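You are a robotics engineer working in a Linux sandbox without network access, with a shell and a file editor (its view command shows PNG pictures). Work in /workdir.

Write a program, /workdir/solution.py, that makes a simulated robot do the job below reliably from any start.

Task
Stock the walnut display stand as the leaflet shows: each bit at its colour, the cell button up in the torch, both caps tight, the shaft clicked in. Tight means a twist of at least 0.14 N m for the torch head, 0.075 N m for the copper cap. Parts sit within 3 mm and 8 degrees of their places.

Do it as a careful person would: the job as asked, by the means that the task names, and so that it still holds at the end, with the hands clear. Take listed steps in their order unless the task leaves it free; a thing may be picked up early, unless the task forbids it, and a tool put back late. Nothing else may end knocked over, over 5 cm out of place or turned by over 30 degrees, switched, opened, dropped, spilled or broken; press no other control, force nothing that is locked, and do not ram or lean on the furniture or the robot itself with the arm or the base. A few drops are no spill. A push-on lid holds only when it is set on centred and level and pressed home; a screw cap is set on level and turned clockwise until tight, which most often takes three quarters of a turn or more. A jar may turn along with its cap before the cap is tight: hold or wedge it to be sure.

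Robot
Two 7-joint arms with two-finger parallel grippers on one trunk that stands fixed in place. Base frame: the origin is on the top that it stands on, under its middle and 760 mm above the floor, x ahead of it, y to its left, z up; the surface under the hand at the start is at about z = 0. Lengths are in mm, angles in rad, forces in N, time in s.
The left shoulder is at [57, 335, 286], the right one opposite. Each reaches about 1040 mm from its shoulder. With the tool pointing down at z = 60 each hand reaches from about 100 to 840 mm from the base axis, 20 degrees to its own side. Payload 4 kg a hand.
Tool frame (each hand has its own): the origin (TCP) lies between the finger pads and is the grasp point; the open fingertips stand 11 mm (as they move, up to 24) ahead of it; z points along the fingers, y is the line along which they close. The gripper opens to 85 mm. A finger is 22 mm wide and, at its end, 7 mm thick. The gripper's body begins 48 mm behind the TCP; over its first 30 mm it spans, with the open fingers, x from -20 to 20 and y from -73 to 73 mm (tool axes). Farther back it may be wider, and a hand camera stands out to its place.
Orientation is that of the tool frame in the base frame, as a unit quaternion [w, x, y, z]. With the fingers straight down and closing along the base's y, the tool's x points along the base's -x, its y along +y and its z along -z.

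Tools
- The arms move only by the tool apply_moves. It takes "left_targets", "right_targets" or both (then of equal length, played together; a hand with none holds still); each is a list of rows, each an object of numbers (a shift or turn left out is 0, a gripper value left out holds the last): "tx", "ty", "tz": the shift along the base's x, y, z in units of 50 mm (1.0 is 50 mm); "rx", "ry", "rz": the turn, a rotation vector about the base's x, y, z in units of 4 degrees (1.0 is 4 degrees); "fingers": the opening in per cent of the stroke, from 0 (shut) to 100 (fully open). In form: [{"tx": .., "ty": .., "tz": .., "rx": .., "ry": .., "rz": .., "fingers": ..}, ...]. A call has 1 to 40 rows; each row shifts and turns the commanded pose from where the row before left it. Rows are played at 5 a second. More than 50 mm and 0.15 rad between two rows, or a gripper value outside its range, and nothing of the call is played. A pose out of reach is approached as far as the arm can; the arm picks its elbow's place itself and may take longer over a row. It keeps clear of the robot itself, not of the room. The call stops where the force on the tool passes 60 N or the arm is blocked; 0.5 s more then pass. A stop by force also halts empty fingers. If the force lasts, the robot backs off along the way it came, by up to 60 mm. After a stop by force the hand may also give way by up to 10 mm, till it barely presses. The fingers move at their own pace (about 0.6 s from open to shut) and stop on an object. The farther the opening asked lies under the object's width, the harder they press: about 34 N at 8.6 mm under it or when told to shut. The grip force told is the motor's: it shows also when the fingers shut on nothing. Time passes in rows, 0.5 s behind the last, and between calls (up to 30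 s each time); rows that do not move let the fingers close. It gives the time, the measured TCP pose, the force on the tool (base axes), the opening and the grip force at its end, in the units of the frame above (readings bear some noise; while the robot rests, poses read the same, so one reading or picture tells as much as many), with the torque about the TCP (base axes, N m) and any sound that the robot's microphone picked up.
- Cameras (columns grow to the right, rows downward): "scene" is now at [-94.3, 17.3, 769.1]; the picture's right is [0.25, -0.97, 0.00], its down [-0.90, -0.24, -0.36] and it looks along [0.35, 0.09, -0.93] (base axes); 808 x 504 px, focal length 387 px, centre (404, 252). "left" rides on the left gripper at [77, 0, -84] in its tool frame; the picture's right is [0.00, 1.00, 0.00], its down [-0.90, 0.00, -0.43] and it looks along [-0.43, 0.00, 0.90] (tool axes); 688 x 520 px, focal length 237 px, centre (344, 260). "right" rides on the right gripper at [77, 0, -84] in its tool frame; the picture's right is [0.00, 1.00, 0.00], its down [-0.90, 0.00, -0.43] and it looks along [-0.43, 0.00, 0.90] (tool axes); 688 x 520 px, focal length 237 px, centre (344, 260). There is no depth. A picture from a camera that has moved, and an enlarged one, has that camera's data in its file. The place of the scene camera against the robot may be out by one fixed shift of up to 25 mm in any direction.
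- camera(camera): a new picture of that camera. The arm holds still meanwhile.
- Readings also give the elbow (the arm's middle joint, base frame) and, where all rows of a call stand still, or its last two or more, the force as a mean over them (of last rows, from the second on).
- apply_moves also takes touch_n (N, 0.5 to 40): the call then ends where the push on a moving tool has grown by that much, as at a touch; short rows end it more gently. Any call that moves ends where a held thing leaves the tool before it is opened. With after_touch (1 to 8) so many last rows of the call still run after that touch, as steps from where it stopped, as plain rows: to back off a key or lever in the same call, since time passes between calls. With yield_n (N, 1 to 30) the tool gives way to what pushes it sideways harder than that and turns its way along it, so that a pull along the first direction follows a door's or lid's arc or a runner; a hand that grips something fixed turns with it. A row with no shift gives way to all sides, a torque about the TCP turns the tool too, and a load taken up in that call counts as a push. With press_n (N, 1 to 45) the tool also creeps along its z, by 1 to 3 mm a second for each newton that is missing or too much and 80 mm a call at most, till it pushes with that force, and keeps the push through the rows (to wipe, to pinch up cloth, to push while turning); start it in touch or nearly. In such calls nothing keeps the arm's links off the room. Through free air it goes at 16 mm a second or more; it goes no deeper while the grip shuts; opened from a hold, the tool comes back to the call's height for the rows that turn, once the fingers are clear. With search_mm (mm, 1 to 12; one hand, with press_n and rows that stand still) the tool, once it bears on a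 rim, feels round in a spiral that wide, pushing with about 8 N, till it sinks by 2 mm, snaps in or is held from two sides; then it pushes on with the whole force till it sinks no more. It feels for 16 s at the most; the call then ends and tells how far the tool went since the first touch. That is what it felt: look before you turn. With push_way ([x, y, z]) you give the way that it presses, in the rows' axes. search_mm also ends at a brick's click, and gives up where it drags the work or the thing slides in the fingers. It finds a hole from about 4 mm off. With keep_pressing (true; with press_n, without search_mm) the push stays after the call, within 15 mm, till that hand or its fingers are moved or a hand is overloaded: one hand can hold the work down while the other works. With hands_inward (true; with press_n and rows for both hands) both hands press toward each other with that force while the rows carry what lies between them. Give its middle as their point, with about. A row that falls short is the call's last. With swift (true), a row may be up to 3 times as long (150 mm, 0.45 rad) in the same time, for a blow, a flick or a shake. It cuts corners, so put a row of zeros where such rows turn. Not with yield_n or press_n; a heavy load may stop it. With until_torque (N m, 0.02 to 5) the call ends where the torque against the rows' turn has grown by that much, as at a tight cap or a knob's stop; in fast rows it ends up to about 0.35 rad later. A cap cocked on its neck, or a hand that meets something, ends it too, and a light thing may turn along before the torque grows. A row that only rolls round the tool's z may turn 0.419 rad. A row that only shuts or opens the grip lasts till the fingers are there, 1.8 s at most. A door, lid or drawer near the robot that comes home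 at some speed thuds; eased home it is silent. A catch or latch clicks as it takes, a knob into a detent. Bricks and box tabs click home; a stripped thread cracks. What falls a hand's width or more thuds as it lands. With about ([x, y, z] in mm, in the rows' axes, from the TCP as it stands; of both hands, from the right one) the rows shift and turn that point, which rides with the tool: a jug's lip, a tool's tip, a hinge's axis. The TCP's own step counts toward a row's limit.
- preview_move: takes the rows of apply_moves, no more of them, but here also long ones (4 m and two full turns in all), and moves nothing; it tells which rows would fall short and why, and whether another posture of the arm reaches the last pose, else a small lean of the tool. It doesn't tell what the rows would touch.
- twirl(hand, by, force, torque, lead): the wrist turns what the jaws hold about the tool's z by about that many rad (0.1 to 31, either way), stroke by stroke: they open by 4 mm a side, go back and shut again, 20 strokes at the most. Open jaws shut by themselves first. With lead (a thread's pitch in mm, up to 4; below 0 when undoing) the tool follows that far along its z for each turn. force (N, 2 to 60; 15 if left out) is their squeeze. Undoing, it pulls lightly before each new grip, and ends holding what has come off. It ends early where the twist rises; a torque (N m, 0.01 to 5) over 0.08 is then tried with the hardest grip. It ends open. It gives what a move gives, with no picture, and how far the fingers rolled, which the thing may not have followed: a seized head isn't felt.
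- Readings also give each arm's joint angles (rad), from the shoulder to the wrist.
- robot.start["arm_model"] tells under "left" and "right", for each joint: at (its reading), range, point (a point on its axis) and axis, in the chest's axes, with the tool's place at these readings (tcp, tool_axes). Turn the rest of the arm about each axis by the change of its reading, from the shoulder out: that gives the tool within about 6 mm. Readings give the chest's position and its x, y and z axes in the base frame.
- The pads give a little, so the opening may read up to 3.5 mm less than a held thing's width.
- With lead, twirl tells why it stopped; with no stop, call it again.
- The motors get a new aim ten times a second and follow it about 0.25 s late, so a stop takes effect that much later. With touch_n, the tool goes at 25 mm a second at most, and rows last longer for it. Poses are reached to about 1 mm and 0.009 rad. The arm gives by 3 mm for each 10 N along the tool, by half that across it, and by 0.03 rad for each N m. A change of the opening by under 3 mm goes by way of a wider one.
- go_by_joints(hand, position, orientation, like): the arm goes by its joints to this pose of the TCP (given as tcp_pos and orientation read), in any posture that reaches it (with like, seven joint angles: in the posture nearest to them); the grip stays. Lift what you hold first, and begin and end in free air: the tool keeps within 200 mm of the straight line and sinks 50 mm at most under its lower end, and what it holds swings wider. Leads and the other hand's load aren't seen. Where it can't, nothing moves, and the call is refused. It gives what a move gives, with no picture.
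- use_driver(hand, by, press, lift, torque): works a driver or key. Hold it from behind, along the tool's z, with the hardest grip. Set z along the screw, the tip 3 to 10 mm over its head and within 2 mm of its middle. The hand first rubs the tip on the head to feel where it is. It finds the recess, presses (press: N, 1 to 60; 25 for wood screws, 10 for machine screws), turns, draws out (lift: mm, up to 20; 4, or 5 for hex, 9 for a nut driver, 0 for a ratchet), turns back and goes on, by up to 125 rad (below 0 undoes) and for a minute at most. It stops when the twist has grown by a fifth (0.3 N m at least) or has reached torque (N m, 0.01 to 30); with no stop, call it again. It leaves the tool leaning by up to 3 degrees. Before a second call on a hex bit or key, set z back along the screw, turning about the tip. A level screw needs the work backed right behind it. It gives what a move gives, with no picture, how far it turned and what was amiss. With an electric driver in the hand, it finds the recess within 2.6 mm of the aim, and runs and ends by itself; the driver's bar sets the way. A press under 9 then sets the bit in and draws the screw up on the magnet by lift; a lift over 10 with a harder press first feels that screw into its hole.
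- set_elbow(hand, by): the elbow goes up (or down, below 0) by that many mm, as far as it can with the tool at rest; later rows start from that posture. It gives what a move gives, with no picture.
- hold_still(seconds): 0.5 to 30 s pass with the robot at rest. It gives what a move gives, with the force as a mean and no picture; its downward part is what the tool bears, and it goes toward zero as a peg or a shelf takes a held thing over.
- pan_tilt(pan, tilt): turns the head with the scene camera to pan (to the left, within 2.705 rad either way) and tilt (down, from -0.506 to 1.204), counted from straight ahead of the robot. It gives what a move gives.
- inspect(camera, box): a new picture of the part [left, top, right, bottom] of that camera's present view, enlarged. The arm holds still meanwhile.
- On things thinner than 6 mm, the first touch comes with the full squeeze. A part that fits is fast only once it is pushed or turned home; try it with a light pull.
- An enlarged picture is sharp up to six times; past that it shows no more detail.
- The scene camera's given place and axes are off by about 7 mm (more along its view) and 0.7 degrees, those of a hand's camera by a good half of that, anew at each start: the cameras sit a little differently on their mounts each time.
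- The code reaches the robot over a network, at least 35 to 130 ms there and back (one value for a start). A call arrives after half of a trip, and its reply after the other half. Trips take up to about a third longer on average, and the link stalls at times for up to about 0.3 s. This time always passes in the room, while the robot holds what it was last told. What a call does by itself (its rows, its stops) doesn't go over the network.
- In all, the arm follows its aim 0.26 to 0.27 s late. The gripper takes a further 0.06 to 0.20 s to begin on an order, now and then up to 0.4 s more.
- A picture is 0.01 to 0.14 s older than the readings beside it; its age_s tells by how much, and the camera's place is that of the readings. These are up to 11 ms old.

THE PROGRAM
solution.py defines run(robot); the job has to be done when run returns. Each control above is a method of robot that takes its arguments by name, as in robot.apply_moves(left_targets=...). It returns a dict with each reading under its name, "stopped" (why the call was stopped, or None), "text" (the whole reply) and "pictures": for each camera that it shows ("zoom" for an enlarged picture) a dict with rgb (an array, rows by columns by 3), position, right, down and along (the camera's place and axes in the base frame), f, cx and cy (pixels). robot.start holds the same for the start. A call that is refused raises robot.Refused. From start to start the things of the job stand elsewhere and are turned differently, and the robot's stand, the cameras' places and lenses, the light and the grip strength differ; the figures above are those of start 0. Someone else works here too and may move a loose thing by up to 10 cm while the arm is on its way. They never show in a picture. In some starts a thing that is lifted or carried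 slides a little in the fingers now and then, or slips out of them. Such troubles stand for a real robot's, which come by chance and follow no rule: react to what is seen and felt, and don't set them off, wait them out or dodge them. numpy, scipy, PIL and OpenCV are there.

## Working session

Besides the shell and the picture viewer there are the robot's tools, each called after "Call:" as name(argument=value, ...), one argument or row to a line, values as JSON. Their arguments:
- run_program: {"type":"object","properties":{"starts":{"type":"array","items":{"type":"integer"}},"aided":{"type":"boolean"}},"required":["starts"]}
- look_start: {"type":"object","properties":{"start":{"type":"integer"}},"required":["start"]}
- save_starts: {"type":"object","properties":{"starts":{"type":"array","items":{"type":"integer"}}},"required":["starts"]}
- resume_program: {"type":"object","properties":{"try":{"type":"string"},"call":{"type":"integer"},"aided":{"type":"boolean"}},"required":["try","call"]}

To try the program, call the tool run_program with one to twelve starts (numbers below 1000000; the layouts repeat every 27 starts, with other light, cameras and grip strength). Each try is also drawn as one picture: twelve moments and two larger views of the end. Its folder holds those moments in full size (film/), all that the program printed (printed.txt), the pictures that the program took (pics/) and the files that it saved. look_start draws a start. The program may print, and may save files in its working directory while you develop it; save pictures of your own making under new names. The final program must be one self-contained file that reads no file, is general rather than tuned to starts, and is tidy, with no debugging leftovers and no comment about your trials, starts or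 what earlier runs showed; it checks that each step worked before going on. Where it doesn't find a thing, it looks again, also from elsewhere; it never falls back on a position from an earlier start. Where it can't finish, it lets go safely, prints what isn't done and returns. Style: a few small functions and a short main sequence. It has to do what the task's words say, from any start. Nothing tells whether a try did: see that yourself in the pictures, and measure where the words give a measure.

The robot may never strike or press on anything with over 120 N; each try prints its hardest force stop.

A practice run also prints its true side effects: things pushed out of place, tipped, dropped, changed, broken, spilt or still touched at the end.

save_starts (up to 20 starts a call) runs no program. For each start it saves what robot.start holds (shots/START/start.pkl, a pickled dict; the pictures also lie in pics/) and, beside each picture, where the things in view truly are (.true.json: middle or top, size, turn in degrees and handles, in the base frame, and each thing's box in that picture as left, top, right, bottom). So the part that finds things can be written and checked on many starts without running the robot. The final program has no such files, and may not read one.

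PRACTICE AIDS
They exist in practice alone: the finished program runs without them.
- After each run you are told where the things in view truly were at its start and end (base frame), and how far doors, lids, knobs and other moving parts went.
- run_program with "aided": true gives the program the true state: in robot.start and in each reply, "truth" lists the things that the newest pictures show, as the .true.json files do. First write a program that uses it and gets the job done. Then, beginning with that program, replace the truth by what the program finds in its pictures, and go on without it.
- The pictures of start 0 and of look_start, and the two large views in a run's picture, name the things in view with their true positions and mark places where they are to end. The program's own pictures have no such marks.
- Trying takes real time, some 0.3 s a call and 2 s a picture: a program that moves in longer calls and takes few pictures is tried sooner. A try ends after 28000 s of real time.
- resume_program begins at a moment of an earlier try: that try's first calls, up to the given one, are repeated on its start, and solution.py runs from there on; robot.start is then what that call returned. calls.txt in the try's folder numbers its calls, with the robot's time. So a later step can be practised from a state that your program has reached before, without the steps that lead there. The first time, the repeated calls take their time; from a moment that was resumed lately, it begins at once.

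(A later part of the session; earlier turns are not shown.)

```bash
cd /workdir/dev; cat src/a_model.py
```

```text
"""Stocks the walnut display stand in the order that its leaflet shows.

Lengths are in mm. A pose is a 4 x 4 matrix, in the base frame unless said otherwise.
Things are found by fitting models of their edges to the hand cameras' pictures.
"""
import functools
import itertools
from dataclasses import dataclass, field

import cv2
import numpy as np
from scipy.fft import fft2, ifft2
from scipy.ndimage import gaussian_filter
from scipy.optimize import least_squares, linear_sum_assignment
from scipy.spatial.transform import Rotation

DEG = np.pi / 180
GAP = 9                 # the fingers open this much wider than a part
CLUTTER_HEIGHT = 110    # unknown things on the table are taken to be lower than this
inv = np.linalg.inv
norm = np.linalg.norm


class Mishap(Exception):
    """A step did not work out."""


# ---------------------------------------------------------------- geometry

def rigid(shift=(0, 0, 0), turn=(0, 0, 0)):
    """The pose with this origin and this rotation vector."""
    matrix = np.eye(4)
    matrix[:3, :3] = cv2.Rodrigues(np.array(turn, float))[0]
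    matrix[:3, 3] = shift
    return matrix


def pose(x=0, y=0, z=0, yaw=0, pitch=0):
    """The pose at x, y, z, turned about z and then about its own y by so many degrees."""
    return rigid((x, y, z), (0, 0, yaw * DEG)) @ rigid(turn=(0, pitch * DEG, 0))


def turn_of(matrix):
    return Rotation.from_matrix(matrix[:3, :3]).as_rotvec()


def apply(matrix, points):
    return np.asarray(points, float) @ matrix[:3, :3].T + matrix[:3, 3]


def raised(matrix, by):
    return pose(z=by) @ matrix


def unit(vectors):
    return vectors / np.maximum(norm(vectors, axis=-1, keepdims=True), 1e-9)


def ring(radius, corners=24):
    angles = np.arange(corners) * 2 * np.pi / corners
    return radius * np.c_[np.cos(angles), np.sin(angles)]


def hexagon(flats):
    return ring(flats / np.sqrt(3), 6)


def oblong(length, width):
    return np.array([[1, -1], [1, 1], [-1, 1], [-1, -1]]) * [length / 2, width / 2]


def level(outline, z, x=0, y=0):
    return np.c_[outline + [x, y], np.full(len(outline), z)]


def prism(outline, low, high, top=None):
    """Corners of the convex solid from an outline up to the same or another one."""
    return np.vstack([level(outline, low), level(outline if top is None else top, high)])


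# ---------------------------------------------------------------- the things of the job

@dataclass(eq=False)
class Thing:
    """A rigid body; it rides on its parent, or on the table if it has none."""
    name: str
    solids: list = field(default_factory=list)   # convex pieces
    lines: list = field(default_factory=list)    # closed lines on its upper side
    holes: list = field(default_factory=list)    # the same, and darker inside than outside
    parent: object = None
    local: np.ndarray = None                     # pose on the parent; None while unknown

    @property
    def pose(self):
        return self.local if self.parent is None else self.parent.pose @ self.local

    def put(self, parent, where):
        self.parent, self.local = parent, where if parent is None else inv(parent.pose) @ where


@dataclass(eq=False)
class Part(Thing):
    """A thing to be stocked. It stands on its origin, with z up."""
    tray: Thing = None
    nest: tuple = ()          # its place in the tray
    holder: Thing = None
    seat: tuple = ()          # its place on the holder
    depth: float = 0          # how far it is put into the holder
    drop: float = 0           # how much farther it slides in when let go
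    width: float = 0          # between the pads
    faces: int = 24           # ways round in which it can be gripped
    turns: int = 24           # ways round in which it may sit
    holds: tuple = ()         # heights on it where the fingertips may end, best first
    offsets: tuple = (0,)     # places along its x where it may be gripped
    colour: tuple = None      # of its first solid: hue and leeway in degrees, least saturation
    force: float = 10         # with which it is pressed home
    torque: float = 0         # with which it is screwed tight

    @property
    def place(self):
        return self.holder.pose @ pose(*self.seat)

    @property
    def length(self):
        return max(solid[:, 2].max() for solid in self.solids)

    @property
    def middle(self):
        return apply(self.pose, [0, 0, self.length / 2])


@dataclass(eq=False)
class Lens(Thing):
    """A hand's camera, with its true pose in the tool frame.

    The pose that comes with a picture is steady but biased; the tool's reading is true but noisy.
    """
    gains: np.ndarray = 1.0                      # what makes white look white
    biases: list = field(default_factory=list)
    unbias: np.ndarray = None

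    def compare(self, reported, tool):
        eye = tool @ LENS
        self.biases.append([*(reported - eye)[:3, 3], *turn_of(reported @ inv(eye))])
        self.unbias = rigid(*-np.mean(self.biases, axis=0).reshape(2, 3))

    def tool_at(self, reported):
        eye = self.unbias @ reported
        eye[:3, 3] = reported[:3, 3] + self.unbias[:3, 3]
        return eye @ inv(LENS)


def board(name, length, width, height, holes):
    lines = [level(oblong(length, width), height)]
    return Thing(name, [prism(oblong(length, width), 0, height)], lines,
                 [level(outline, height - 0.4, x, y) for outline, x, y in holes])


def make_leaflet():
    """A sheet that leans back from its foot; steps stand in for its bulk."""
    steps = [prism(oblong(450, 230 - y) + [0, 115 + y / 2], 0, 1.8 * (y + 19))
             for y in range(0, 152, 19)]
    sheet = apply(rigid(turn=(61 * DEG, 0, 0)), level(oblong(420, 297), 0, 0, 148.5))
    return Thing("leaflet", steps, holes=[sheet[::-1]])


BIT_NESTS = [(x, y) for y in (-22, 16) for x in (-42, 0, 42)]
RAIL_HOLES = [(21 * k - 52.5, 2.5) for k in range(6)]


def make_boards():
    stand = board("stand", 260, 116, 32, [
        (hexagon(25.6), -102, 28), (hexagon(22.6), -50, 28), (hexagon(18.6), 0, 28),
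        (ring(6.15), 48, 28), (oblong(17.6, 7.5), 100, 28), (oblong(131.8, 21.8), -54, -27),
        (ring(23), 48, -27), (oblong(34.4, 5.7), 103, -27)])
    beige = board("beige tray", 144, 168, 19, [
        (hexagon(25.4), -50, 56), (ring(9.8), -10, 58), (ring(6.2), 22, 42),
        (oblong(17.4, 7.4), 50, 62), (hexagon(18.3), 46, -4)])
    grey = board("grey tray", 144, 168, 19, [
        (hexagon(22.4), -32, 60), (ring(4.5), 30, 60),
        *[(ring(4.5), x, y) for x, y in BIT_NESTS]])
    return stand, beige, grey


def make_parts(stand, beige, grey):
    """The parts, in the leaflet's order."""
    barrel = Part("torch barrel", [prism(hexagon(24), 0, 63), prism(ring(11.4), 63, 71)],
                  holes=[level(ring(10), 71)],
                  tray=beige, nest=(-50, 56, 5), holder=stand, seat=(-102, 28, 10), depth=22,
                  width=24, faces=6, turns=6, holds=(33, 42), colour=(82, 26, 0.28))
    handle = Part("driver handle", [prism(hexagon(21), 0, 56), prism(ring(9.5), 56, 62, ring(7)),
                                    prism(ring(7), 62, 77)],
                  holes=[level(ring(3.9), 77)],
                  tray=grey, nest=(-32, 60, 5), holder=stand, seat=(-50, 28, 10), depth=22,
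                  width=21, faces=6, turns=6, holds=(29, 25, 36), colour=(25, 15, 0.42))
    capsule = Part("copper capsule", [prism(hexagon(17), 0, 44), prism(ring(6.3), 44, 51)],
                   holes=[level(ring(4.8), 51)],
                   tray=beige, nest=(46, -4, 5), holder=stand, seat=(0, 28, 10), depth=22,
                   width=17, faces=6, turns=6, holds=(25, 29), colour=(20, 15, 0.4))
    cell = Part("cell", [prism(ring(9), 0, 49), prism(ring(9), 49, 57), prism(ring(9), 57, 63.5)],
                [level(ring(5.5), 63.6)],
                tray=beige, nest=(-10, 58, 5), holder=barrel, seat=(0, 0, 5.5), depth=45, drop=20.5,
                width=18, holds=(47,), colour=(272, 30, 0.2))
    cap = Part("copper cap", [prism(ring(10), 0, 14), prism(ring(10), 14, 18, ring(7.2))],
               tray=beige, nest=(2, -4, 19), holder=capsule, seat=(0, 0, 48.2), depth=2.8,
               width=20, holds=(3,), colour=(18, 15, 0.35), torque=0.12)
    head = Part("torch head", [prism(ring(15), 0, 30)], [level(ring(12), 30)],
                tray=beige, nest=(-46, 0, 19), holder=barrel, seat=(0, 0, 67), depth=4,
                width=30, holds=(7, 13), torque=0.21)
    shaft = Part("extension shaft", [prism(ring(6), 36, 62), prism(hexagon(6.35), 0, 36)],
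                 tray=grey, nest=(30, 60, 5), holder=handle, seat=(0, 0, 63.5), depth=13.5,
                 width=12, turns=6, holds=(38, 44), force=22)
    pen = Part("pen", [prism(ring(5.5), 0, 111), prism(ring(3), 111, 119)],
               tray=beige, nest=(22, 42, 5), holder=stand, seat=(48, 28, 10), depth=22,
               width=11, holds=(66, 80), colour=(182, 25, 0.25))
    bar = Part("pry bar", [prism(oblong(16, 6), 0, 80), prism(oblong(16, 6), 80, 100, oblong(16, 1))],
               tray=beige, nest=(50, 62, 5), holder=stand, seat=(100, 28, 10), depth=22,
               width=6, faces=2, turns=1, holds=(46, 60))
    rail = Part("bit rail", [prism(oblong(130, 20), 0, 16)],
                [level(ring(3), 16, x, -6) for x, _ in RAIL_HOLES],
                [level(ring(4.2), 16, x, y) for x, y in RAIL_HOLES],
                tray=grey, nest=(0, -63, 19), holder=stand, seat=(-54, -27, 24), depth=8,
                width=20, faces=2, turns=1, holds=(10,), offsets=(0, -21, 30, 40, 48))
    bit = [prism(hexagon(6.35), 19, 35), prism(hexagon(6.35), 0, 19), prism(ring(3), 35, 48, ring(2))]
    bits = [Part(f"{name} bit", bit, tray=grey, nest=(*nest, 5), holder=rail, seat=(*hole, 4), depth=12,
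                 width=6.35, faces=6, holds=(19, 25))
            for name, nest, hole in zip(("red", "orange", "yellow", "green", "blue", "white"),
                                        BIT_NESTS, RAIL_HOLES)]
    compass = Part("compass", [prism(ring(22), 0, 17)], [level(ring(18.3), 17)],
                   tray=beige, nest=(-34, -56, 19), holder=stand, seat=(48, -27, 24), depth=8,
                   width=44, turns=1, holds=(10,))
    disc = apply(rigid((0, 0, 18), (90 * DEG, 0, 0)), prism(ring(18), -2, 2))
    token = Part("token", [disc],
                 tray=beige, nest=(37, -58, 5), holder=stand, seat=(103, -27, 18), depth=14,
                 width=4, faces=2, turns=1, holds=(24, 27), colour=(42, 15, 0.42))
    return [barrel, handle, capsule, cell, cap, head, shaft, pen, bar, rail, *bits, compass, token]


# ---------------------------------------------------------------- the robot's body

DOWN = np.diag([-1.0, 1, -1, 1])
LENS = pose(77, 0, -84, pitch=-25.6) @ pose(yaw=90)
JOINT_LIMITS = np.array([3.05, 2.2, 3.05, 2.53, 3.05, 2.04, 3.05])
SHOULDER, UPPER_ARM, FOREARM, WRIST = np.array([57, 335, 286]), 420.8, 314.3, 309.5
TRUNK = [prism(oblong(110, 90) + [-60, 0], 0, 900),
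         prism(ring(52) + [57, 333], 0, 340), prism(ring(52) + [57, -333], 0, 340)]


def fingertip(opening):
    """How far the fingers reach beyond the TCP."""
    return 24.5 - 13.5 * (max(opening, 0) / 85) ** 2.6


@functools.lru_cache(None)
def hand_solids(opening):
    """The hand as eight-cornered pieces in the tool frame, each with its grain."""
    def slab(x0, x1, y0, y1, z):
        return np.array([[[x, y, z] for y in (y0, y1)] for x in (x0, x1)], float)

    tip, pad, knuckle = fingertip(opening), opening / 2, 61.5 + min(opening, 60) / 9
    finger = [slab(-11, 11, pad, pad + 7.2, tip), slab(-11, 11, pad, pad + 7.2, tip - 6),
              slab(-11, 11, pad, pad + 13, tip - 7), slab(-11, 11, pad, pad + 13, tip - 38),
              slab(-14, 14, pad + 3, pad + 30, tip - 46), slab(-14, 14, 15, knuckle, -62),
              slab(-14, 14, 15, knuckle, -88)]
    pieces = [(np.array(finger[k:k + 2]) * [1, side, 1], 4 if k < 3 else 7)
              for k in range(len(finger) - 1) for side in (1, -1)]
    for *outline, front, back, grain in [
            (-20, 20, -42, 42, -48, -100, 8), (-38, 38, -38, 38, -100, -170, 9),
            (-54, -30, -16, 16, -82, -120, 8), (40, 102, -14, 14, -82, -116, 8),
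            (35, 80, -46, 46, -140, -170, 14), (-48, 48, -48, 48, -170, -360, 24)]:
        pieces.append((np.array([slab(*outline, front), slab(*outline, back)]), grain))
    return pieces


@functools.lru_cache(None)
def hand_points(opening):
    """Points all over the hand's surface, in the tool frame."""
    points = []
    for corners, grain in hand_solids(opening):
        counts = [2 + int(norm(np.diff(corners, axis=k), axis=-1).max() / grain) for k in range(3)]
        shares = [np.linspace([1, 0], [0, 1], count) for count in counts]
        inside = np.zeros(counts, bool)
        inside[1:-1, 1:-1, 1:-1] = True
        points.append(np.einsum("ai,bj,ck,ijkx->abcx", *shares, corners)[~inside])
    return np.vstack(points)


def elbow_for(sign, tool, swivel=0.35):
    """Where the elbow of the left (sign 1) or right arm usually is: up and a little outward."""
    shoulder = SHOULDER * [1, sign, 1]
    reach = apply(tool, [0, 0, -WRIST]) - shoulder
    along = unit(reach)
    ahead = (UPPER_ARM ** 2 - FOREARM ** 2 + reach @ reach) / (2 * norm(reach))
    up = unit([0, 0, 1] - along[2] * along)
    outward = np.cos(swivel) * up + sign * np.sin(swivel) * np.cross(up, along)
    return shoulder + ahead * along + np.sqrt(max(UPPER_ARM ** 2 - ahead ** 2, 0)) * outward


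def posture(sign, tool):
    """The arm's usual joint angles for a pose of the tool."""
    shoulder, elbow, wrist = SHOULDER * [1, sign, 1], elbow_for(sign, tool), apply(tool, [0, 0, -WRIST])
    frame, angles = np.eye(3), []
    for link in (elbow - shoulder, wrist - elbow, tool[:3, 2]):
        x, y, z = frame.T @ link
        angles += [np.arctan2(y, x), np.arctan2(np.hypot(x, y), z)]
        frame = frame @ pose(yaw=angles[-2] / DEG, pitch=angles[-1] / DEG)[:3, :3]
    x, y, _ = frame.T @ tool[:3, 0]
    return np.array([*angles, np.arctan2(-y, -x)]) * [-sign, 1, sign, 1, sign, 1, sign]


def slack(sign, tool):
    """How many rad the arm is from a joint's limit or from a stretched elbow or wrist."""
    angles = posture(sign, tool)
    return min((JOINT_LIMITS - np.abs(angles)).min(), angles[3] - 0.3, angles[5] - 0.2)


def footprints(solids):
    """Each solid as an upright block: centre, heading, half sizes, corner radius and top."""
    blocks = []
    for solid in solids:
        outline = cv2.convexHull(solid[:, :2].astype(np.float32))
        centre, size, heading = cv2.minAreaRect(outline)
        radius = min(size) / 2 if cv2.contourArea(outline) < 0.85 * np.prod(size) else 0
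        blocks.append([*centre, heading * DEG, *(np.array(size) / 2 - radius), radius, solid[:, 2].max()])
    return np.array(blocks)


def distances(points, block):
    """How far points are beside a block and above it."""
    x, y, heading, half_x, half_y, radius, top = block
    dx, dy, dz = (points - [x, y, top]).T
    u = np.abs(dx * np.cos(heading) + dy * np.sin(heading)) - half_x
    v = np.abs(dy * np.cos(heading) - dx * np.sin(heading)) - half_y
    return np.maximum(np.hypot(np.maximum(u, 0), np.maximum(v, 0)) - radius, 0), np.maximum(dz, 0)


def crowding(tool, opening, blocks, horizon=8):
    """0 if the hand has room in a pose, more as it gets tight, and infinite if it would touch."""
    points = apply(tool, hand_points(round(opening)))
    low, high = points.min(0), points.max(0)
    extents = np.hypot(blocks[:, 3:4], blocks[:, 4:5]) + blocks[:, 5:6] + horizon
    near = np.all((low[:2] - extents < blocks[:, :2]) & (blocks[:, :2] < high[:2] + extents), axis=1)
    gaps = [low[2]]
    for block in blocks[near & (blocks[:, -1] + horizon > low[2])]:
        gaps.append(np.hypot(*distances(points[points[:, 2] < block[-1] + horizon], block)).min())
    return np.inf if min(gaps) < 1.2 else np.sum(np.maximum(horizon - np.array(gaps), 0) ** 2) / 16
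```

```bash
cd /workdir/dev; cat src/b_vision.py
```

```text
# ---------------------------------------------------------------- vision

def reported_pose(picture):
    axes = np.c_[picture["right"], picture["down"], picture["along"]]
    return rigid(picture["position"], Rotation.from_matrix(axes).as_rotvec())


class View:
    """A picture of a hand's camera."""

    def __init__(self, picture, lens, opening):
        self.focal, self.centre = picture["f"], np.array([picture["cx"], picture["cy"]]) - 0.5
        self.reported, self.lens, self.opening = reported_pose(picture), lens, round(opening)
        self.rgb = cv2.GaussianBlur(np.asarray(picture["rgb"], np.float32), (0, 0), 0.8)
        self.size = np.array(self.rgb.shape[1::-1])

    @property
    def tool(self):
        return self.lens.tool_at(self.reported)

    @property
    def eye(self):
        return self.tool @ self.lens.pose

    def project(self, points):
        seen = apply(inv(self.eye), points)
        return self.centre + self.focal * seen[..., :2] / np.maximum(seen[..., 2:], 10)

    def spot(self, pixel, z):
        """The point at height z that a pixel shows."""
        ray = self.eye[:3, :3] @ [*(pixel - self.centre) / self.focal, 1]
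        return self.eye[:3, 3] + ray * (z - self.eye[2, 3]) / ray[2]

    def sample(self, image, pixels):
        flat = pixels.reshape(len(pixels), -1, 2).astype(np.float32)
        values = cv2.remap(image, flat, None, cv2.INTER_LINEAR, borderMode=cv2.BORDER_REPLICATE)
        return values.reshape(pixels.shape[:-1] + image.shape[2:])

    def mask(self, solids, grow=0):
        """The pixels that convex solids cover."""
        mask = np.zeros(self.rgb.shape[:2], np.uint8)
        for solid in solids:
            hull = cv2.convexHull(np.round(self.project(solid) * 4).astype(np.int32))
            cv2.fillConvexPoly(mask, hull, 1, shift=2)
        widen = cv2.dilate if grow > 0 else cv2.erode
        return widen(mask, np.ones((2 * abs(grow) + 1,) * 2, np.uint8)) > 0

    def covers(self, mask, pixels):
        """Which pixels lie under the mask or outside the picture."""
        inside = np.clip(pixels, 4, self.size - 5)
        column, row = np.round(inside).astype(int).T
        return mask[row, column] | np.any(inside != pixels, axis=1)

    def fingers(self):
        return [apply(self.tool, corners.reshape(-1, 3)) for corners, _ in hand_solids(self.opening)[:10]]


def solids_of(things):
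    return [apply(thing.pose, solid) for thing in things for solid in thing.solids]


def sides_of(loops):
    """The straight pieces of closed lines, as pairs of ends."""
    return np.vstack([np.empty((0, 2, 3)), *(np.stack([loop, np.roll(loop, -1, 0)], 1) for loop in loops)])


def dotted(sides, step):
    """Points along straight pieces, and the pieces' directions."""
    spans = sides[:, 1] - sides[:, 0]
    ends = np.cumsum(norm(spans, axis=1))
    marks = np.arange(step / 2, ends.max(initial=0), step)
    side = np.searchsorted(ends, marks)
    directions = unit(spans[side])
    return sides[side, 1] - (ends[side] - marks)[:, None] * directions, directions


def prism_edges(solid, eye):
    """The edges of a prism that face an eye; of a round one's sides, only the two outermost."""
    low, high = np.split(solid, 2)
    axis = high.mean(0) - low.mean(0)
    front = np.sum(np.cross(np.roll(low, -1, 0) - low, high - low) * (eye - low), axis=1) > 0
    upright = front | np.roll(front, 1) if len(low) <= 6 else front != np.roll(front, 1)
    return np.vstack([sides_of([low])[front | (axis @ (eye - low[0]) < 0)],
                      sides_of([high])[front | (axis @ (eye - high[0]) > 0)], np.stack([low, high], 1)[upright]])


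def visible_edges(view, thing, others):
    """Points on the thing's edges that the view shows: own place, direction, and whether a hole's."""
    where, eye, is_part = thing.pose, view.eye[:3, 3], isinstance(thing, Part)
    own_eye, step = apply(inv(where), eye), 1.2 if is_part else 2.5
    groups = [(*dotted(sides_of([loop for loop in loops if loop[:, 2].max() < own_eye[2]]), step), is_hole)
              for loops, is_hole in ((thing.lines, False), (thing.holes, True))]
    solids = sorted(thing.solids, key=lambda solid: abs(solid[:, 2].mean() - own_eye[2])) if is_part else []
    for k, solid in enumerate(solids):
        points, directions = dotted(prism_edges(solid, own_eye), step)
        front = view.mask([apply(where, nearer) for nearer in solids[:k]], -1)
        shown = ~view.covers(front, view.project(apply(where, points)))
        groups.append((points[shown], directions[shown], False))
    points, directions = (np.vstack([group[k] for group in groups]) for k in (0, 1))
    is_hole = np.repeat([group[2] for group in groups], [len(group[0]) for group in groups])
    placed = apply(where, points)
    nearer = [other for other in others if other is not thing and isinstance(other, Part) and (
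        not is_part or other.parent is thing or other is not thing.parent
        and norm(other.middle - eye) < norm(thing.middle - eye))]
    hidden = view.covers(view.mask(view.fingers() + solids_of(nearer), 4), view.project(placed))
    if is_part and isinstance(thing.parent, Thing):
        hidden |= placed[:, 2] < max(solid[:, 2].max() for solid in solids_of([thing.parent]))
    return points[~hidden], directions[~hidden], is_hole[~hidden]


def edge_strength(inner, outer, brightness, is_hole):
    """How marked the steps between pairs of colours are; at a hole's rim, only steps out of the dark."""
    step = (outer - inner) / np.sqrt(brightness + 15)
    grey = step.mean(2, keepdims=True)
    return np.where(is_hole[:, None], np.sqrt(3) * grey[..., 0], norm(grey + 2 * (step - grey), axis=2))


def bearings(view, thing, points, directions):
    """For points on edges: the picture's directions along and across, and its pixels per mm."""
    placed = apply(thing.pose, points)
    along = unit(view.project(apply(thing.pose, points + directions)) - view.project(placed))
    return along, np.c_[-along[:, 1], along[:, 0]], view.focal / apply(inv(view.eye), placed)[:, 2]


class Match:
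    """The edges in a picture that lie within reach of a thing's own."""

    def __init__(self, view, thing, others, reach):
        self.view, self.thing = view, thing
        points, directions, is_hole = visible_edges(view, thing, others)
        self.count, self.points, self.clarity = len(points), points[:0], np.zeros(0)
        if self.count < 8:
            return
        pixels = view.project(apply(thing.pose, points))
        along, outward, scale = bearings(view, thing, points, directions)
        steps = np.arange(-int(2 * reach * np.median(scale)) - 3, int(2 * reach * np.median(scale)) + 4) / 2
        strip = sum(view.sample(view.rgb, (pixels + k * along)[:, None] + steps[:, None] * outward[:, None])
                    for k in (-2, -1, 0, 1, 2)) / 5
        slope = edge_strength(strip[:, :-2], strip[:, 2:], strip.mean((1, 2), keepdims=True), is_hole)
        steps = steps[1:-1]
        peak = (slope * np.exp(-0.5 * (steps / scale[:, None] / reach) ** 2))[:, 1:-1].argmax(1) + 1
        before, top, after = (slope[np.arange(len(peak)), peak + k] for k in (-1, 0, 1))
        offset = steps[peak] + np.clip(0.25 * (before - after) / np.minimum(before - 2 * top + after, -1e-6), -0.5, 0.5)
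        found = (top >= before) & (top >= after) & (top > 0.15)
        self.points, self.outward, self.scale = points[found], outward[found], scale[found]
        self.pixels = (pixels + offset[:, None] * outward)[found]
        self.clarity = top[found] / (top[found] + 0.6)

    def errors(self):
        """How far the model's edges are from the picture's."""
        if not len(self.points):
            return np.zeros(0)
        pixels = self.view.project(apply(self.thing.pose, self.points))
        return np.sum((pixels - self.pixels) * self.outward, axis=1) / self.scale


def adjust(pairs, unknowns, others, reaches, matches=None):
    """Moves things till their edges fall on those in the pictures.

    pairs are (view, thing); unknowns are (thing, axes to move in, spread along and about each).
    Matches that are given serve for the first round.
    """
    starts = [thing.pose for thing, _, _ in unknowns]
    spreads = np.concatenate([spread for _, _, spread in unknowns]).astype(float)
    free, moves = spreads > 0, np.zeros(len(spreads))

    def move(values):
        moves[free] = values
        for (thing, axes, _), start, by in zip(unknowns, starts, moves.reshape(-1, 6)):
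            thing.put(thing.parent, axes @ rigid(by[:3], by[3:] * DEG) @ inv(axes) @ start)

    def errors(values):
        move(values)
        off = np.concatenate([match.errors() * match.clarity for match in matches]) / (0.2 * reach)
        return np.r_[np.sign(off) * np.sqrt(np.log1p(off ** 2)), values / spreads[free]]

    for reach in reaches:
        matches = matches or [Match(view, thing, others, reach) for view, thing in pairs]
        move(least_squares(errors, moves[free], max_nfev=8).x)
        matches = None


def support(views, things, others):
    """The share of the things' visible edges that the pictures bear out, from 0 to 1."""
    total = count = 0
    for view, thing in itertools.product(views, things):
        match = Match(view, thing, others, 1.5)
        if len(match.points):
            total += np.sum(match.clarity / (1 + (match.errors() * match.scale / (1 + 0.3 * match.scale)) ** 4))
        count += match.count
    return total / (count + 10)


def hunt(views, thing, others, shifts, yaws=(0,)):
    """Gives a thing that one of the shifts and turns at which the pictures show most of its edges."""
    start, centre = thing.pose, rigid(apply(thing.pose, thing.solids[0].mean(0)))
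    grain, fits = np.sort(norm(shifts - shifts[0], axis=1))[1], []
    for yaw in yaws:
        thing.put(thing.parent, centre @ pose(yaw=yaw) @ inv(centre) @ start)
        votes, count = -norm(shifts, axis=1) / 100, 10
        for view in views:
            points, directions, is_hole = visible_edges(view, thing, others)
            if len(points):
                _, outward, scale = bearings(view, thing, points, directions)
                pixels = view.project(apply(thing.pose, points)[:, None] + shifts)
                across = (outward * np.maximum(0.6 * grain * scale, 1)[:, None])[:, None]
                inner, outer = view.sample(view.rgb, pixels - across), view.sample(view.rgb, pixels + across)
                strength = np.maximum(edge_strength(inner, outer, outer.mean(2, keepdims=True), is_hole), 0)
                votes, count = votes + np.sum(strength / (strength + 2), axis=0), count + len(points)
        fits.append((votes.max() / count, rigid(shifts[votes.argmax()]) @ thing.pose))
    thing.put(thing.parent, max(fits, key=lambda fit: fit[0])[1])


def slide(views, thing, others, reaches, spread=20, riders=()):
    """Fits a thing that may have shifted and turned a little on the level; gives its support."""
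    centre = apply(thing.pose, thing.solids[0].mean(0))
    turning = spread * 50 / np.ptp(solids_of([thing])[0][:, :2], axis=0).max()
    adjust(list(itertools.product(views, [thing, *riders])),
           [(thing, rigid(centre), (spread, spread, 0, 0, 0, turning))], others, reaches)
    return support(views, [thing, *riders], others)


def refit(views, part, others, reach):
    """Fits a part that is within reach of where it is thought to be; gives its support."""
    yaws = (0,) if part.parent else range(-9, 10, 3) if part.pose[2, 2] < 0.9 else (
        range(-30, 30, 6) if part.faces == 6 else (0,))
    hunt(views, part, others, level(np.mgrid[-9:10, -9:10].reshape(2, -1).T * reach / 9, 0), yaws)
    return slide(views, part, others, (1.2, 0.8), 2 if part.parent is None else 0.7)


def edge_map(views, points):
    """How edges run on a level grid of points, as complex numbers of twice their angle."""
    total, seen = 0, 0
    for view in views:
        pixels = view.project(points)
        flat = view.sample(np.sqrt(cv2.GaussianBlur(view.rgb, (0, 0), 1.2) + 15), pixels)
        runs = np.sum((np.gradient(flat, axis=0) + 1j * np.gradient(flat, axis=1)) ** 2, axis=2)
        shown = ~view.covers(view.mask(view.fingers(), 4), pixels.reshape(-1, 2)).reshape(runs.shape)
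        total, seen = total + shown * runs / (np.abs(runs) + 0.15), seen + shown
    return gaussian_filter(total / np.maximum(seen, 1), 0.9).astype(np.complex64)


def board_guesses(views, thing, yaws, count=5, cell=3):
    """The poses at which a flat thing's lowest edges agree best with those in the pictures."""
    points, directions = dotted(sides_of(thing.lines + thing.holes), cell / 2)
    z = points[:, 2].min()
    points, directions = points[points[:, 2] < z + 1], directions[points[:, 2] < z + 1]
    shape = (256, 256 if len(views) == 1 else 384)
    cells = (np.moveaxis(np.indices(shape), 0, -1) - np.array(shape) / 2) * cell
    grid = np.dstack([cells + np.mean([view.eye[:2, 3] for view in views], 0), np.full(shape, z)])
    spectrum = fft2(edge_map(views, grid))
    scores = []
    for yaw in yaws:
        rows, columns = np.round(apply(pose(yaw=yaw), points)[:, :2] / cell).astype(int).T
        kernel = np.zeros(shape, np.complex64)
        np.add.at(kernel, (rows, columns), -(np.exp(1j * yaw * DEG) * (directions @ [1, 1j, 0])) ** 2)
        scores.append(ifft2(spectrum * fft2(kernel).conj()).real)
    scores, guesses = np.array(scores), []
    for _ in range(count):
        k, row, column = np.unravel_index(scores.argmax(), scores.shape)
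        guesses.append(pose(*grid[row, column, :2], yaw=yaws[k]))
        alike = np.abs((np.array(yaws) - yaws[k] + 180) % 360 - 180) < 20
        scores[alike, max(row - 8, 0):row + 9, max(column - 8, 0):column + 9] = -np.inf
    return guesses


def find_board(views, thing, riders=(), taken=(), yaws=range(0, 360, 3)):
    """Finds the stand, a tray or the leaflet away from the things taken; gives its support."""
    whole = len(dotted(sides_of(thing.lines + thing.holes), 2.5)[0])
    fits = [(0, thing.local)]
    for guess in board_guesses(views, thing, yaws):
        if any(norm((guess - other.pose)[:3, 3]) < 100 for other in taken):
            continue
        thing.put(None, guess)
        score = slide(views, thing, riders, (7, 4, 2), riders=riders)
        shown = sum(len(visible_edges(view, thing, [])[0]) for view in views) / whole
        fits.append((score * min(shown / 0.7, 1), thing.pose))
    score, thing.local = max(fits, key=lambda fit: fit[0])
    return score


def colours(view):
    """Hue in degrees, saturation and value of each pixel; dark pixels count as pale."""
    return cv2.cvtColor((view.rgb * view.lens.gains + 30).astype(np.float32) / 255, cv2.COLOR_RGB2HSV)


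def likeness(view, colour):
    """How much each pixel is of a colour, from 0 to 1."""
    hue, leeway, least = colour
    hues, saturations, _ = cv2.split(colours(view))
    off = (hues - hue + 180) % 360 - 180
    return np.exp(-(off / leeway) ** 4) * np.clip((saturations - least) / 0.12 + 0.5, 0, 1)


def resting_poses(part):
    """The ways in which a part can rest on the table, with its first solid over the origin."""
    middle = part.solids[0].mean(0)
    lying = pose(z=part.width / 2, pitch=90) @ pose(yaw=90, z=-middle[2])
    return [pose()] + [pose(yaw=yaw) @ lying for yaw in range(0, 360, 12)]


def contrast(view, like, part, search=0):
    """How much more of the part's colour its body shows than the band round it, and at what shift."""
    solids = solids_of([part])
    whole, body = view.mask(solids), view.mask(solids[:1])
    if body.sum() < 20:
        return 0, np.zeros(2)
    x, y, w, h = cv2.boundingRect(whole.astype(np.uint8))
    width = max(3, int(5 * view.focal / norm(part.middle - view.eye[:3, 3])))
    whole, body = (np.pad(mask[y:y + h, x:x + w], width).astype(np.float32) for mask in (whole, body))
    band = cv2.dilate(whole, np.ones((2 * width + 1,) * 2, np.uint8)) - whole
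    pad = width + search
    patch = np.pad(like, pad)[y:y + h + 2 * pad, x:x + w + 2 * pad]
    scores = cv2.matchTemplate(patch, body / body.sum() - 1.5 * band / band.sum(), cv2.TM_CCORR)
    _, best, _, where = cv2.minMaxLoc(scores)
    return best, np.array(where) - search


def loose_guesses(view, part, others):
    """Per patch of the part's colour on the table: a score, and poses that would explain it."""
    like = likeness(view, part.colour) * ~view.mask(solids_of(others), 1)
    patches = cv2.morphologyEx((like > 0.5).astype(np.uint8), cv2.MORPH_CLOSE, np.ones((3, 3), np.uint8))
    _, _, boxes, centres = cv2.connectedComponentsWithStats(patches)
    for area, centre in zip(boxes[1:, 4], centres[1:]):
        x, y, _ = view.spot(centre, 15)
        across = np.sqrt(area) * apply(inv(view.eye), [x, y, 15])[2] / view.focal
        if not (0.5 * part.width < across < 4 * part.width and 40 < x < 640 and abs(y) < 600):
            continue
        guesses = []
        for rest in resting_poses(part):
            z = apply(rest, part.solids[0].mean(0))[2]
            part.put(None, pose(*view.spot(centre, z)[:2]) @ rest)
            score, shift = contrast(view, like, part, int(view.focal / 35))
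            guesses.append((score, pose(*view.spot(centre + shift, z)[:2]) @ rest))
        lying = max(guesses[1:], key=lambda guess: guess[0])
        turned = lying[1] @ pose(z=2 * part.solids[0][:, 2].mean()) @ rigid(turn=(0, np.pi, 0))
        yield max(guesses[0][0], lying[0]), [guesses[0][1], lying[1], turned]


def fit_loose(view, part, others, guesses):
    """Gives the part the best pose near the guesses; tells how well edges and colour bear it out."""
    like, fits = likeness(view, part.colour), []
    for guess in guesses:
        part.put(None, guess)
        fits.append((refit([view], part, others, 8), part.pose))
    edges, part.local = max(fits, key=lambda fit: fit[0])
    return edges, contrast(view, like, part)[0]


def side_colour(view, part):
    """The colour of the side of a part's first solid that faces the camera, as a point in a plane."""
    centre = apply(part.pose, part.solids[0].mean(0))
    toward = unit((view.eye[:3, 3] - centre) * [1, 1, 0])
    return spot_colour(view, centre + toward * part.width / 2 + np.outer(np.arange(-6, 3), [0, 0, 1]))


def spot_colour(view, points):
    hue, saturation, _ = view.sample(colours(view), view.project(points)).T
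    tint = np.minimum(saturation / 0.3, 1) * np.exp(1j * hue * DEG)
    return np.median(tint.real) + 1j * np.median(tint.imag)
```

```bash
cd /workdir/dev; cat src/c_motion.py src/d_plan.py
```

```text
# ---------------------------------------------------------------- moving a hand

def path(start, end, step=40, whole_turns=0):
    """Poses from start to end, a row apart: a straight line, a swing of the tool's z and a roll."""
    axis = np.cross(start[:3, 2], end[:3, 2])
    swing = unit(axis) * np.arctan2(norm(axis), start[:3, 2] @ end[:3, 2])
    roll = turn_of(inv(rigid(turn=swing) @ start) @ end)[2] + 2 * np.pi * whole_turns
    shift = (end - start)[:3, 3]
    count = int(np.ceil(max(norm(shift) / step, np.hypot(norm(swing), roll) / 0.145) - 0.01))
    poses = []
    for share in np.arange(1, count + 1) / max(count, 1):
        poses.append(rigid(turn=swing * share) @ start @ rigid(turn=(0, 0, roll * share)))
        poses[-1][:3, 3] = start[:3, 3] + shift * share
    return poses


def rows_through(poses):
    keys = "tx", "ty", "tz", "rx", "ry", "rz"
    return [dict(zip(keys, map(float, [*(b - a)[:3, 3] / 50, *turn_of(b @ inv(a)) / (4 * DEG)])))
            for a, b in zip(poses, poses[1:])]


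class Hand:
    """One arm with its gripper and camera. pose is where its next rows start; measured is noisier."""

    def __init__(self, robot, side):
        self.robot, self.side, self.sign = robot, side, 1 if side == "left" else -1
        self.lens = Lens(side + " camera", local=LENS)
        self.reply, self.load, self.parked = robot.start, None, False
        self.pose = self.measured
        self.lens.compare(reported_pose(robot.start["pictures"][side]), self.measured)

    def reading(self, name):
        return self.reply[f"{self.side}_{name}"]

    @property
    def measured(self):
        w, *xyz = self.reading("orientation")
        return rigid(self.reading("tcp_pos"), Rotation.from_quat([*xyz, w]).as_rotvec())

    @property
    def opening(self):
        return self.reading("opening")

    def call(self, control, **arguments):
        """Uses a control; tells why it stopped, if it did."""
        self.reply = getattr(self.robot, control)(**arguments)
        if self.reply["stopped"] or not self.is_at(self.pose):
            self.pose = self.measured
        return self.reply["stopped"]

    def rows(self, rows, **guard):
        return self.call("apply_moves", **{self.side + "_targets": rows}, **guard)

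    def play(self, poses, opening=None, **guard):
        """Goes through poses; tells why it stopped, if it did."""
        for first in range(0, len(poses), 40):
            rows = rows_through([self.pose, *poses[first:first + 40]])
            if opening is not None:
                rows[0]["fingers"] = min(opening / 0.85, 100)
            self.pose = poses[first:first + 40][-1]
            if self.rows(rows, **guard):
                return self.reply["stopped"]
        return None

    def move(self, target, step=40, **guard):
        return self.play(path(self.pose, target, step), **guard)

    def ease(self, poses, opening=None):
        """Goes through poses and creeps down onto the last, so that the arm's wander dies away."""
        end = (poses or [self.pose])[-1]
        self.play(poses[:-1] + [raised(end, rest) for rest in (9, 5, 3, 2, 1.4, 0.9, 0.5, 0.2, 0)], opening)
        self.check_load()

    def grip(self, opening):
        self.rows([{"fingers": min(opening / 0.85, 100)}])

    def press(self, force, **search):
        self.rows([{"tz": 0}] * 3, press_n=force, push_way=[0, 0, -1], **search)
        self.pose = self.measured

    def check_load(self):
        """Notes the loss of what the hand should hold."""
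        if self.load and self.opening < self.load.width / 2:
            part, self.load = self.load, None
            part.parent, part.local = None, None
            raise Mishap(f"the {part.name} slipped out of the fingers")

    def is_at(self, target):
        off = inv(target) @ self.measured
        return norm(off[:3, 3]) < 6 and norm(turn_of(off)) < 0.04

    def can_reach(self, target):
        """Whether the robot knows a posture that takes the tool there, clear of its own body."""
        poses = path(self.pose, raised(target, 120), whole_turns=self.way_round(target))[::-4][::-1]
        rows = rows_through([self.pose, *poses, target])
        text = self.robot.preview_move(**{self.side + "_targets": rows})["text"]
        return "fall short" not in text or "another" in text

    def by_joints(self, target):
        """Goes to a pose in free air and takes the usual posture there."""
        *xyz, w = Rotation.from_matrix(target[:3, :3]).as_quat()
        try:
            self.pose = target
            self.call("go_by_joints", hand=self.side, position=target[:3, 3].tolist(),
                      orientation=[float(value) for value in (w, *xyz)], like=posture(self.sign, target).tolist())
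        except self.robot.Refused:
            self.pose = self.measured

    def is_contorted(self):
        """Whether the elbow or the wrist has strayed from the usual posture."""
        angles, usual = np.array(self.reading("joint angles")), posture(self.sign, self.measured)
        return (norm(self.reading("elbow") - elbow_for(self.sign, self.measured)) > 110
                or np.abs(angles - usual)[[1, 3, 5]].max() > 0.6 or np.abs(angles - usual)[[0, 2, 4]].max() > 1.5)

    def way_round(self, target):
        """The whole turns to add to the shortest roll so that the wrist stays within its range."""
        wanted = self.sign * (posture(self.sign, target)[6] - self.reading("joint angles")[6])
        return round((wanted - turn_of(inv(self.pose) @ target)[2]) / (2 * np.pi))

    def picture(self, box):
        picture = self.robot.inspect(camera=self.side, box=[int(round(side)) for side in box])["pictures"]["zoom"]
        self.lens.compare(reported_pose(picture), self.measured)
        view = View(picture, self.lens, self.opening)
        self.pose = view.tool
        return view

    def look(self, point, half_width):
        """An enlarged picture of what lies round a point."""
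        camera = self.robot.start["pictures"][self.side]
        x, y, z = apply(inv(self.measured @ self.lens.pose), point)
        size = np.array(camera["rgb"].shape[1::-1])
        half = size / 2 * np.clip(2 * camera["f"] * half_width / z / size[0], 1 / 6, 0.99)
        centre = np.clip([camera["cx"] + camera["f"] * x / z, camera["cy"] + camera["f"] * y / z], half, size - half)
        return self.picture([*centre - half, *centre + half])


def headroom(hand, poses, blocks):
    """How far the poses must rise for the hand and its load to pass over everything."""
    points = hand_points(round(hand.opening))[::3]
    if hand.load:
        points = np.vstack([points, *(apply(hand.load.local, solid) for solid in hand.load.solids)])
    swept = np.vstack([apply(where, points) for where in poses])
    rises = [CLUTTER_HEIGHT - swept[:, 2].min()]
    for block in blocks:
        low = swept[swept[:, 2] < block[-1] + 20]
        rises.append(block[-1] + 20 - low[distances(low, block)[0] < 28, 2].min(initial=np.inf))
    return max(rises)


def route(hand, target, blocks):
    """The two poses between which the hand crosses over to a target."""
    ends = [hand.pose, target]
    lowest = min(end[2, 3] for end in ends)
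    flat = [raised(end, lowest - end[2, 3]) for end in ends]
    height = lowest + headroom(hand, flat[:1] + path(*flat, whole_turns=hand.way_round(target)), blocks)
    return [raised(end, max(height - end[2, 3], 0)) for end in ends]


def travel(bench, hand, target, opening=None):
    """Takes a hand up, over and down to a pose in free air."""
    hand.parked = False
    blocks = bench.blocks()
    up, over = route(hand, target, blocks)
    if hand.is_contorted():
        hand.move(raised(up, 40))
        hand.by_joints(hand.pose)
        up, over = route(hand, target, blocks)
    hand.ease(path(hand.pose, up) + path(up, over, whole_turns=hand.way_round(target)) + path(over, target), opening)
    if not hand.is_at(target):
        up, over = (raised(end, 70) for end in route(hand, target, blocks))
        hand.move(up)
        hand.by_joints(over)
        if hand.is_at(over):
            hand.ease(path(over, target), opening)
    if not hand.is_at(target):
        raise Mishap(f"the {hand.side} hand cannot get there")


# ---------------------------------------------------------------- choosing a grasp

@dataclass
class Goal:
    """Where a part is let go: on what (None for the table), in which pose on it, how far inside."""
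    parent: Thing
    local: np.ndarray
    depth: float = 0

    @property
    def pose(self):
        return self.local if self.parent is None else self.parent.pose @ self.local


@dataclass
class Plan:
    hand: Hand
    grip: np.ndarray    # the tool's pose on the part
    span: float         # the part's width between the pads
    goal: Goal


def grips(part):
    """Ways to hold a part as it rests: cost, the tool's pose on it, and its span."""
    up = inv(part.pose)[:3, 2]
    if up[2] > 0.9:
        angles = [(360 * k / part.faces, lean, (abs(lean) / 15) ** 1.5)
                  for k in range(part.faces) for lean in (0, 15, -15, 28, -28, 42, -42, 56)]
    else:
        top = np.arctan2(up[1], up[0]) / DEG
        angles = [(top + 90 - 90 * side, side * lean, abs(lean - 50) / 30)
                  for side in (1, -1) for lean in (25, 33, 41, 49, 57, 65, 78, 90, 105, 120, 135)]
    for (around, lean, cost), (rank, hold), offset in itertools.product(angles, enumerate(part.holds), part.offsets):
        span = np.ptp(apply(pose(yaw=-around), part.solids[0])[:, 1])
        sine, cosine = np.sin(lean * DEG), np.cos(lean * DEG)
        if up[2] > 0.9:
            aside = -sine * min((part.solids[0][:, 2].max() - hold) / 3, 10)
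        else:
            aside = np.sign(lean) * (11 * abs(cosine) - min(part.width / 2 - 1.8, 10))
        hold = hold if abs(lean) < 70 else part.length / 2 - 11
        tips = pose(offset, yaw=around) @ pose(aside, 0, hold + 11 * abs(sine), pitch=lean) @ DOWN
        yield cost + 0.7 * rank + abs(offset) / 30, tips @ pose(z=-fingertip(span)), span


def strain(hand, tool):
    """0 if the arm takes a pose with ease, more as it gets awkward, and infinite if it cannot."""
    free = min(slack(hand.sign, tool), slack(hand.sign, raised(tool, 90)) + 0.05)
    return np.inf if free < 0.12 else 5 * max(0.45 - free, 0) + max(-hand.sign * tool[1, 3] - 30, 0) / 100


def best_plan(bench, part, goals):
    """The easiest way to take a part to one of the goals; None if there is none."""
    blocks, costs = np.vstack([bench.blocks(but=part), footprints(TRUNK)]), {}

    def cost_at(hand, tool, span):
        key = hand.side, round(span), np.round(tool * [30, 30, 30, 1]).astype(int).tobytes()
        if key not in costs:
            cost = strain(hand, tool) + bench.bad_luck(hand, tool)
            costs[key] = cost if cost == np.inf else cost + crowding(tool, span + GAP, blocks)
        return costs[key]

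    best, least, ends = None, np.inf, [goal.pose for goal in goals]
    for (cost, grip, span), hand in itertools.product(sorted(grips(part), key=lambda way: way[0]), bench.hands):
        pick, cost = part.pose @ grip, cost + hand.parked
        if cost >= least or cost + cost_at(hand, pick, span) >= least:
            continue
        wrist = posture(hand.sign, pick)[6]
        cost += cost_at(hand, pick, span) + 0.2 * abs(wrist - hand.reading("joint angles")[6])
        for goal, end in zip(goals, ends):
            if cost + cost_at(hand, end @ grip, span) < least:
                total = cost + cost_at(hand, end @ grip, span) + 0.2 * abs(wrist - posture(hand.sign, end @ grip)[6])
                if total < least:
                    best, least = Plan(hand, grip, span, goal), total
    return best


def checked_plan(bench, part, goals):
    """The easiest plan whose two ends the robot says that it can reach."""
    for _ in range(12):
        plan = best_plan(bench, part, goals)
        if plan is None:
            return None
        make_room(bench, plan.hand)
        ends = (end @ plan.grip for end in (part.pose, plan.goal.pose))
        beyond = next((tool for tool in ends if not plan.hand.can_reach(tool)), None)
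        if beyond is None:
            return plan
        bench.failures.append((plan.hand, beyond, np.inf))
    return None


def seat_goals(part):
    x, y, z = part.seat
    return [Goal(part.holder, pose(x, y, z + part.drop, 360 * k / part.turns), part.depth)
            for k in range(part.turns)]


def free_spots(bench, part, count=5):
    """Bare places on the table, those at a handy distance from the robot first."""
    grid = np.dstack([*np.meshgrid(np.arange(60, 600, 3), np.arange(-520, 520, 3), indexing="ij"),
                      np.zeros((180, 347))])
    taken = np.abs(edge_map(bench.overview, grid)) > 0.22
    for block in np.vstack([bench.blocks(but=part), footprints(TRUNK)]):
        taken |= distances(grid.reshape(-1, 3), block)[0].reshape(taken.shape) == 0
    room = 3 * cv2.distanceTransform(np.pad(~taken, 1).astype(np.uint8), cv2.DIST_L2, 3)[1:-1, 1:-1]
    merit = np.minimum(room, 60) - np.abs(grid[..., 0] - 340) / 12 - norm(grid - part.middle, axis=2) / 40
    merit[room < 25] = -np.inf
    for _ in range(count):
        spot = grid[np.unravel_index(merit.argmax(), merit.shape)]
        if merit.max() > -np.inf:
            yield pose(*spot)
        merit[norm(grid - spot, axis=2) < 70] = -np.inf


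def detour_plan(bench, part):
    """A plan that sets a part down where, or how, it can be taken to its seat."""
    origin = part.parent, part.pose
    upright = [pose(yaw=yaw) for yaw in range(0, 360, 30)]
    for rests, spot in itertools.product((upright, resting_poses(part)[1::3]), list(free_spots(bench, part))):
        goals = []
        for rest in rests:
            part.put(None, spot @ rest)
            if (goals and rests is upright) or best_plan(bench, part, seat_goals(part)):
                goals.append(Goal(None, spot @ rest))
        part.put(*origin)
        plan = goals and checked_plan(bench, part, goals)
        if plan:
            return plan
    raise Mishap(f"no hand can take the {part.name} to its place")
```

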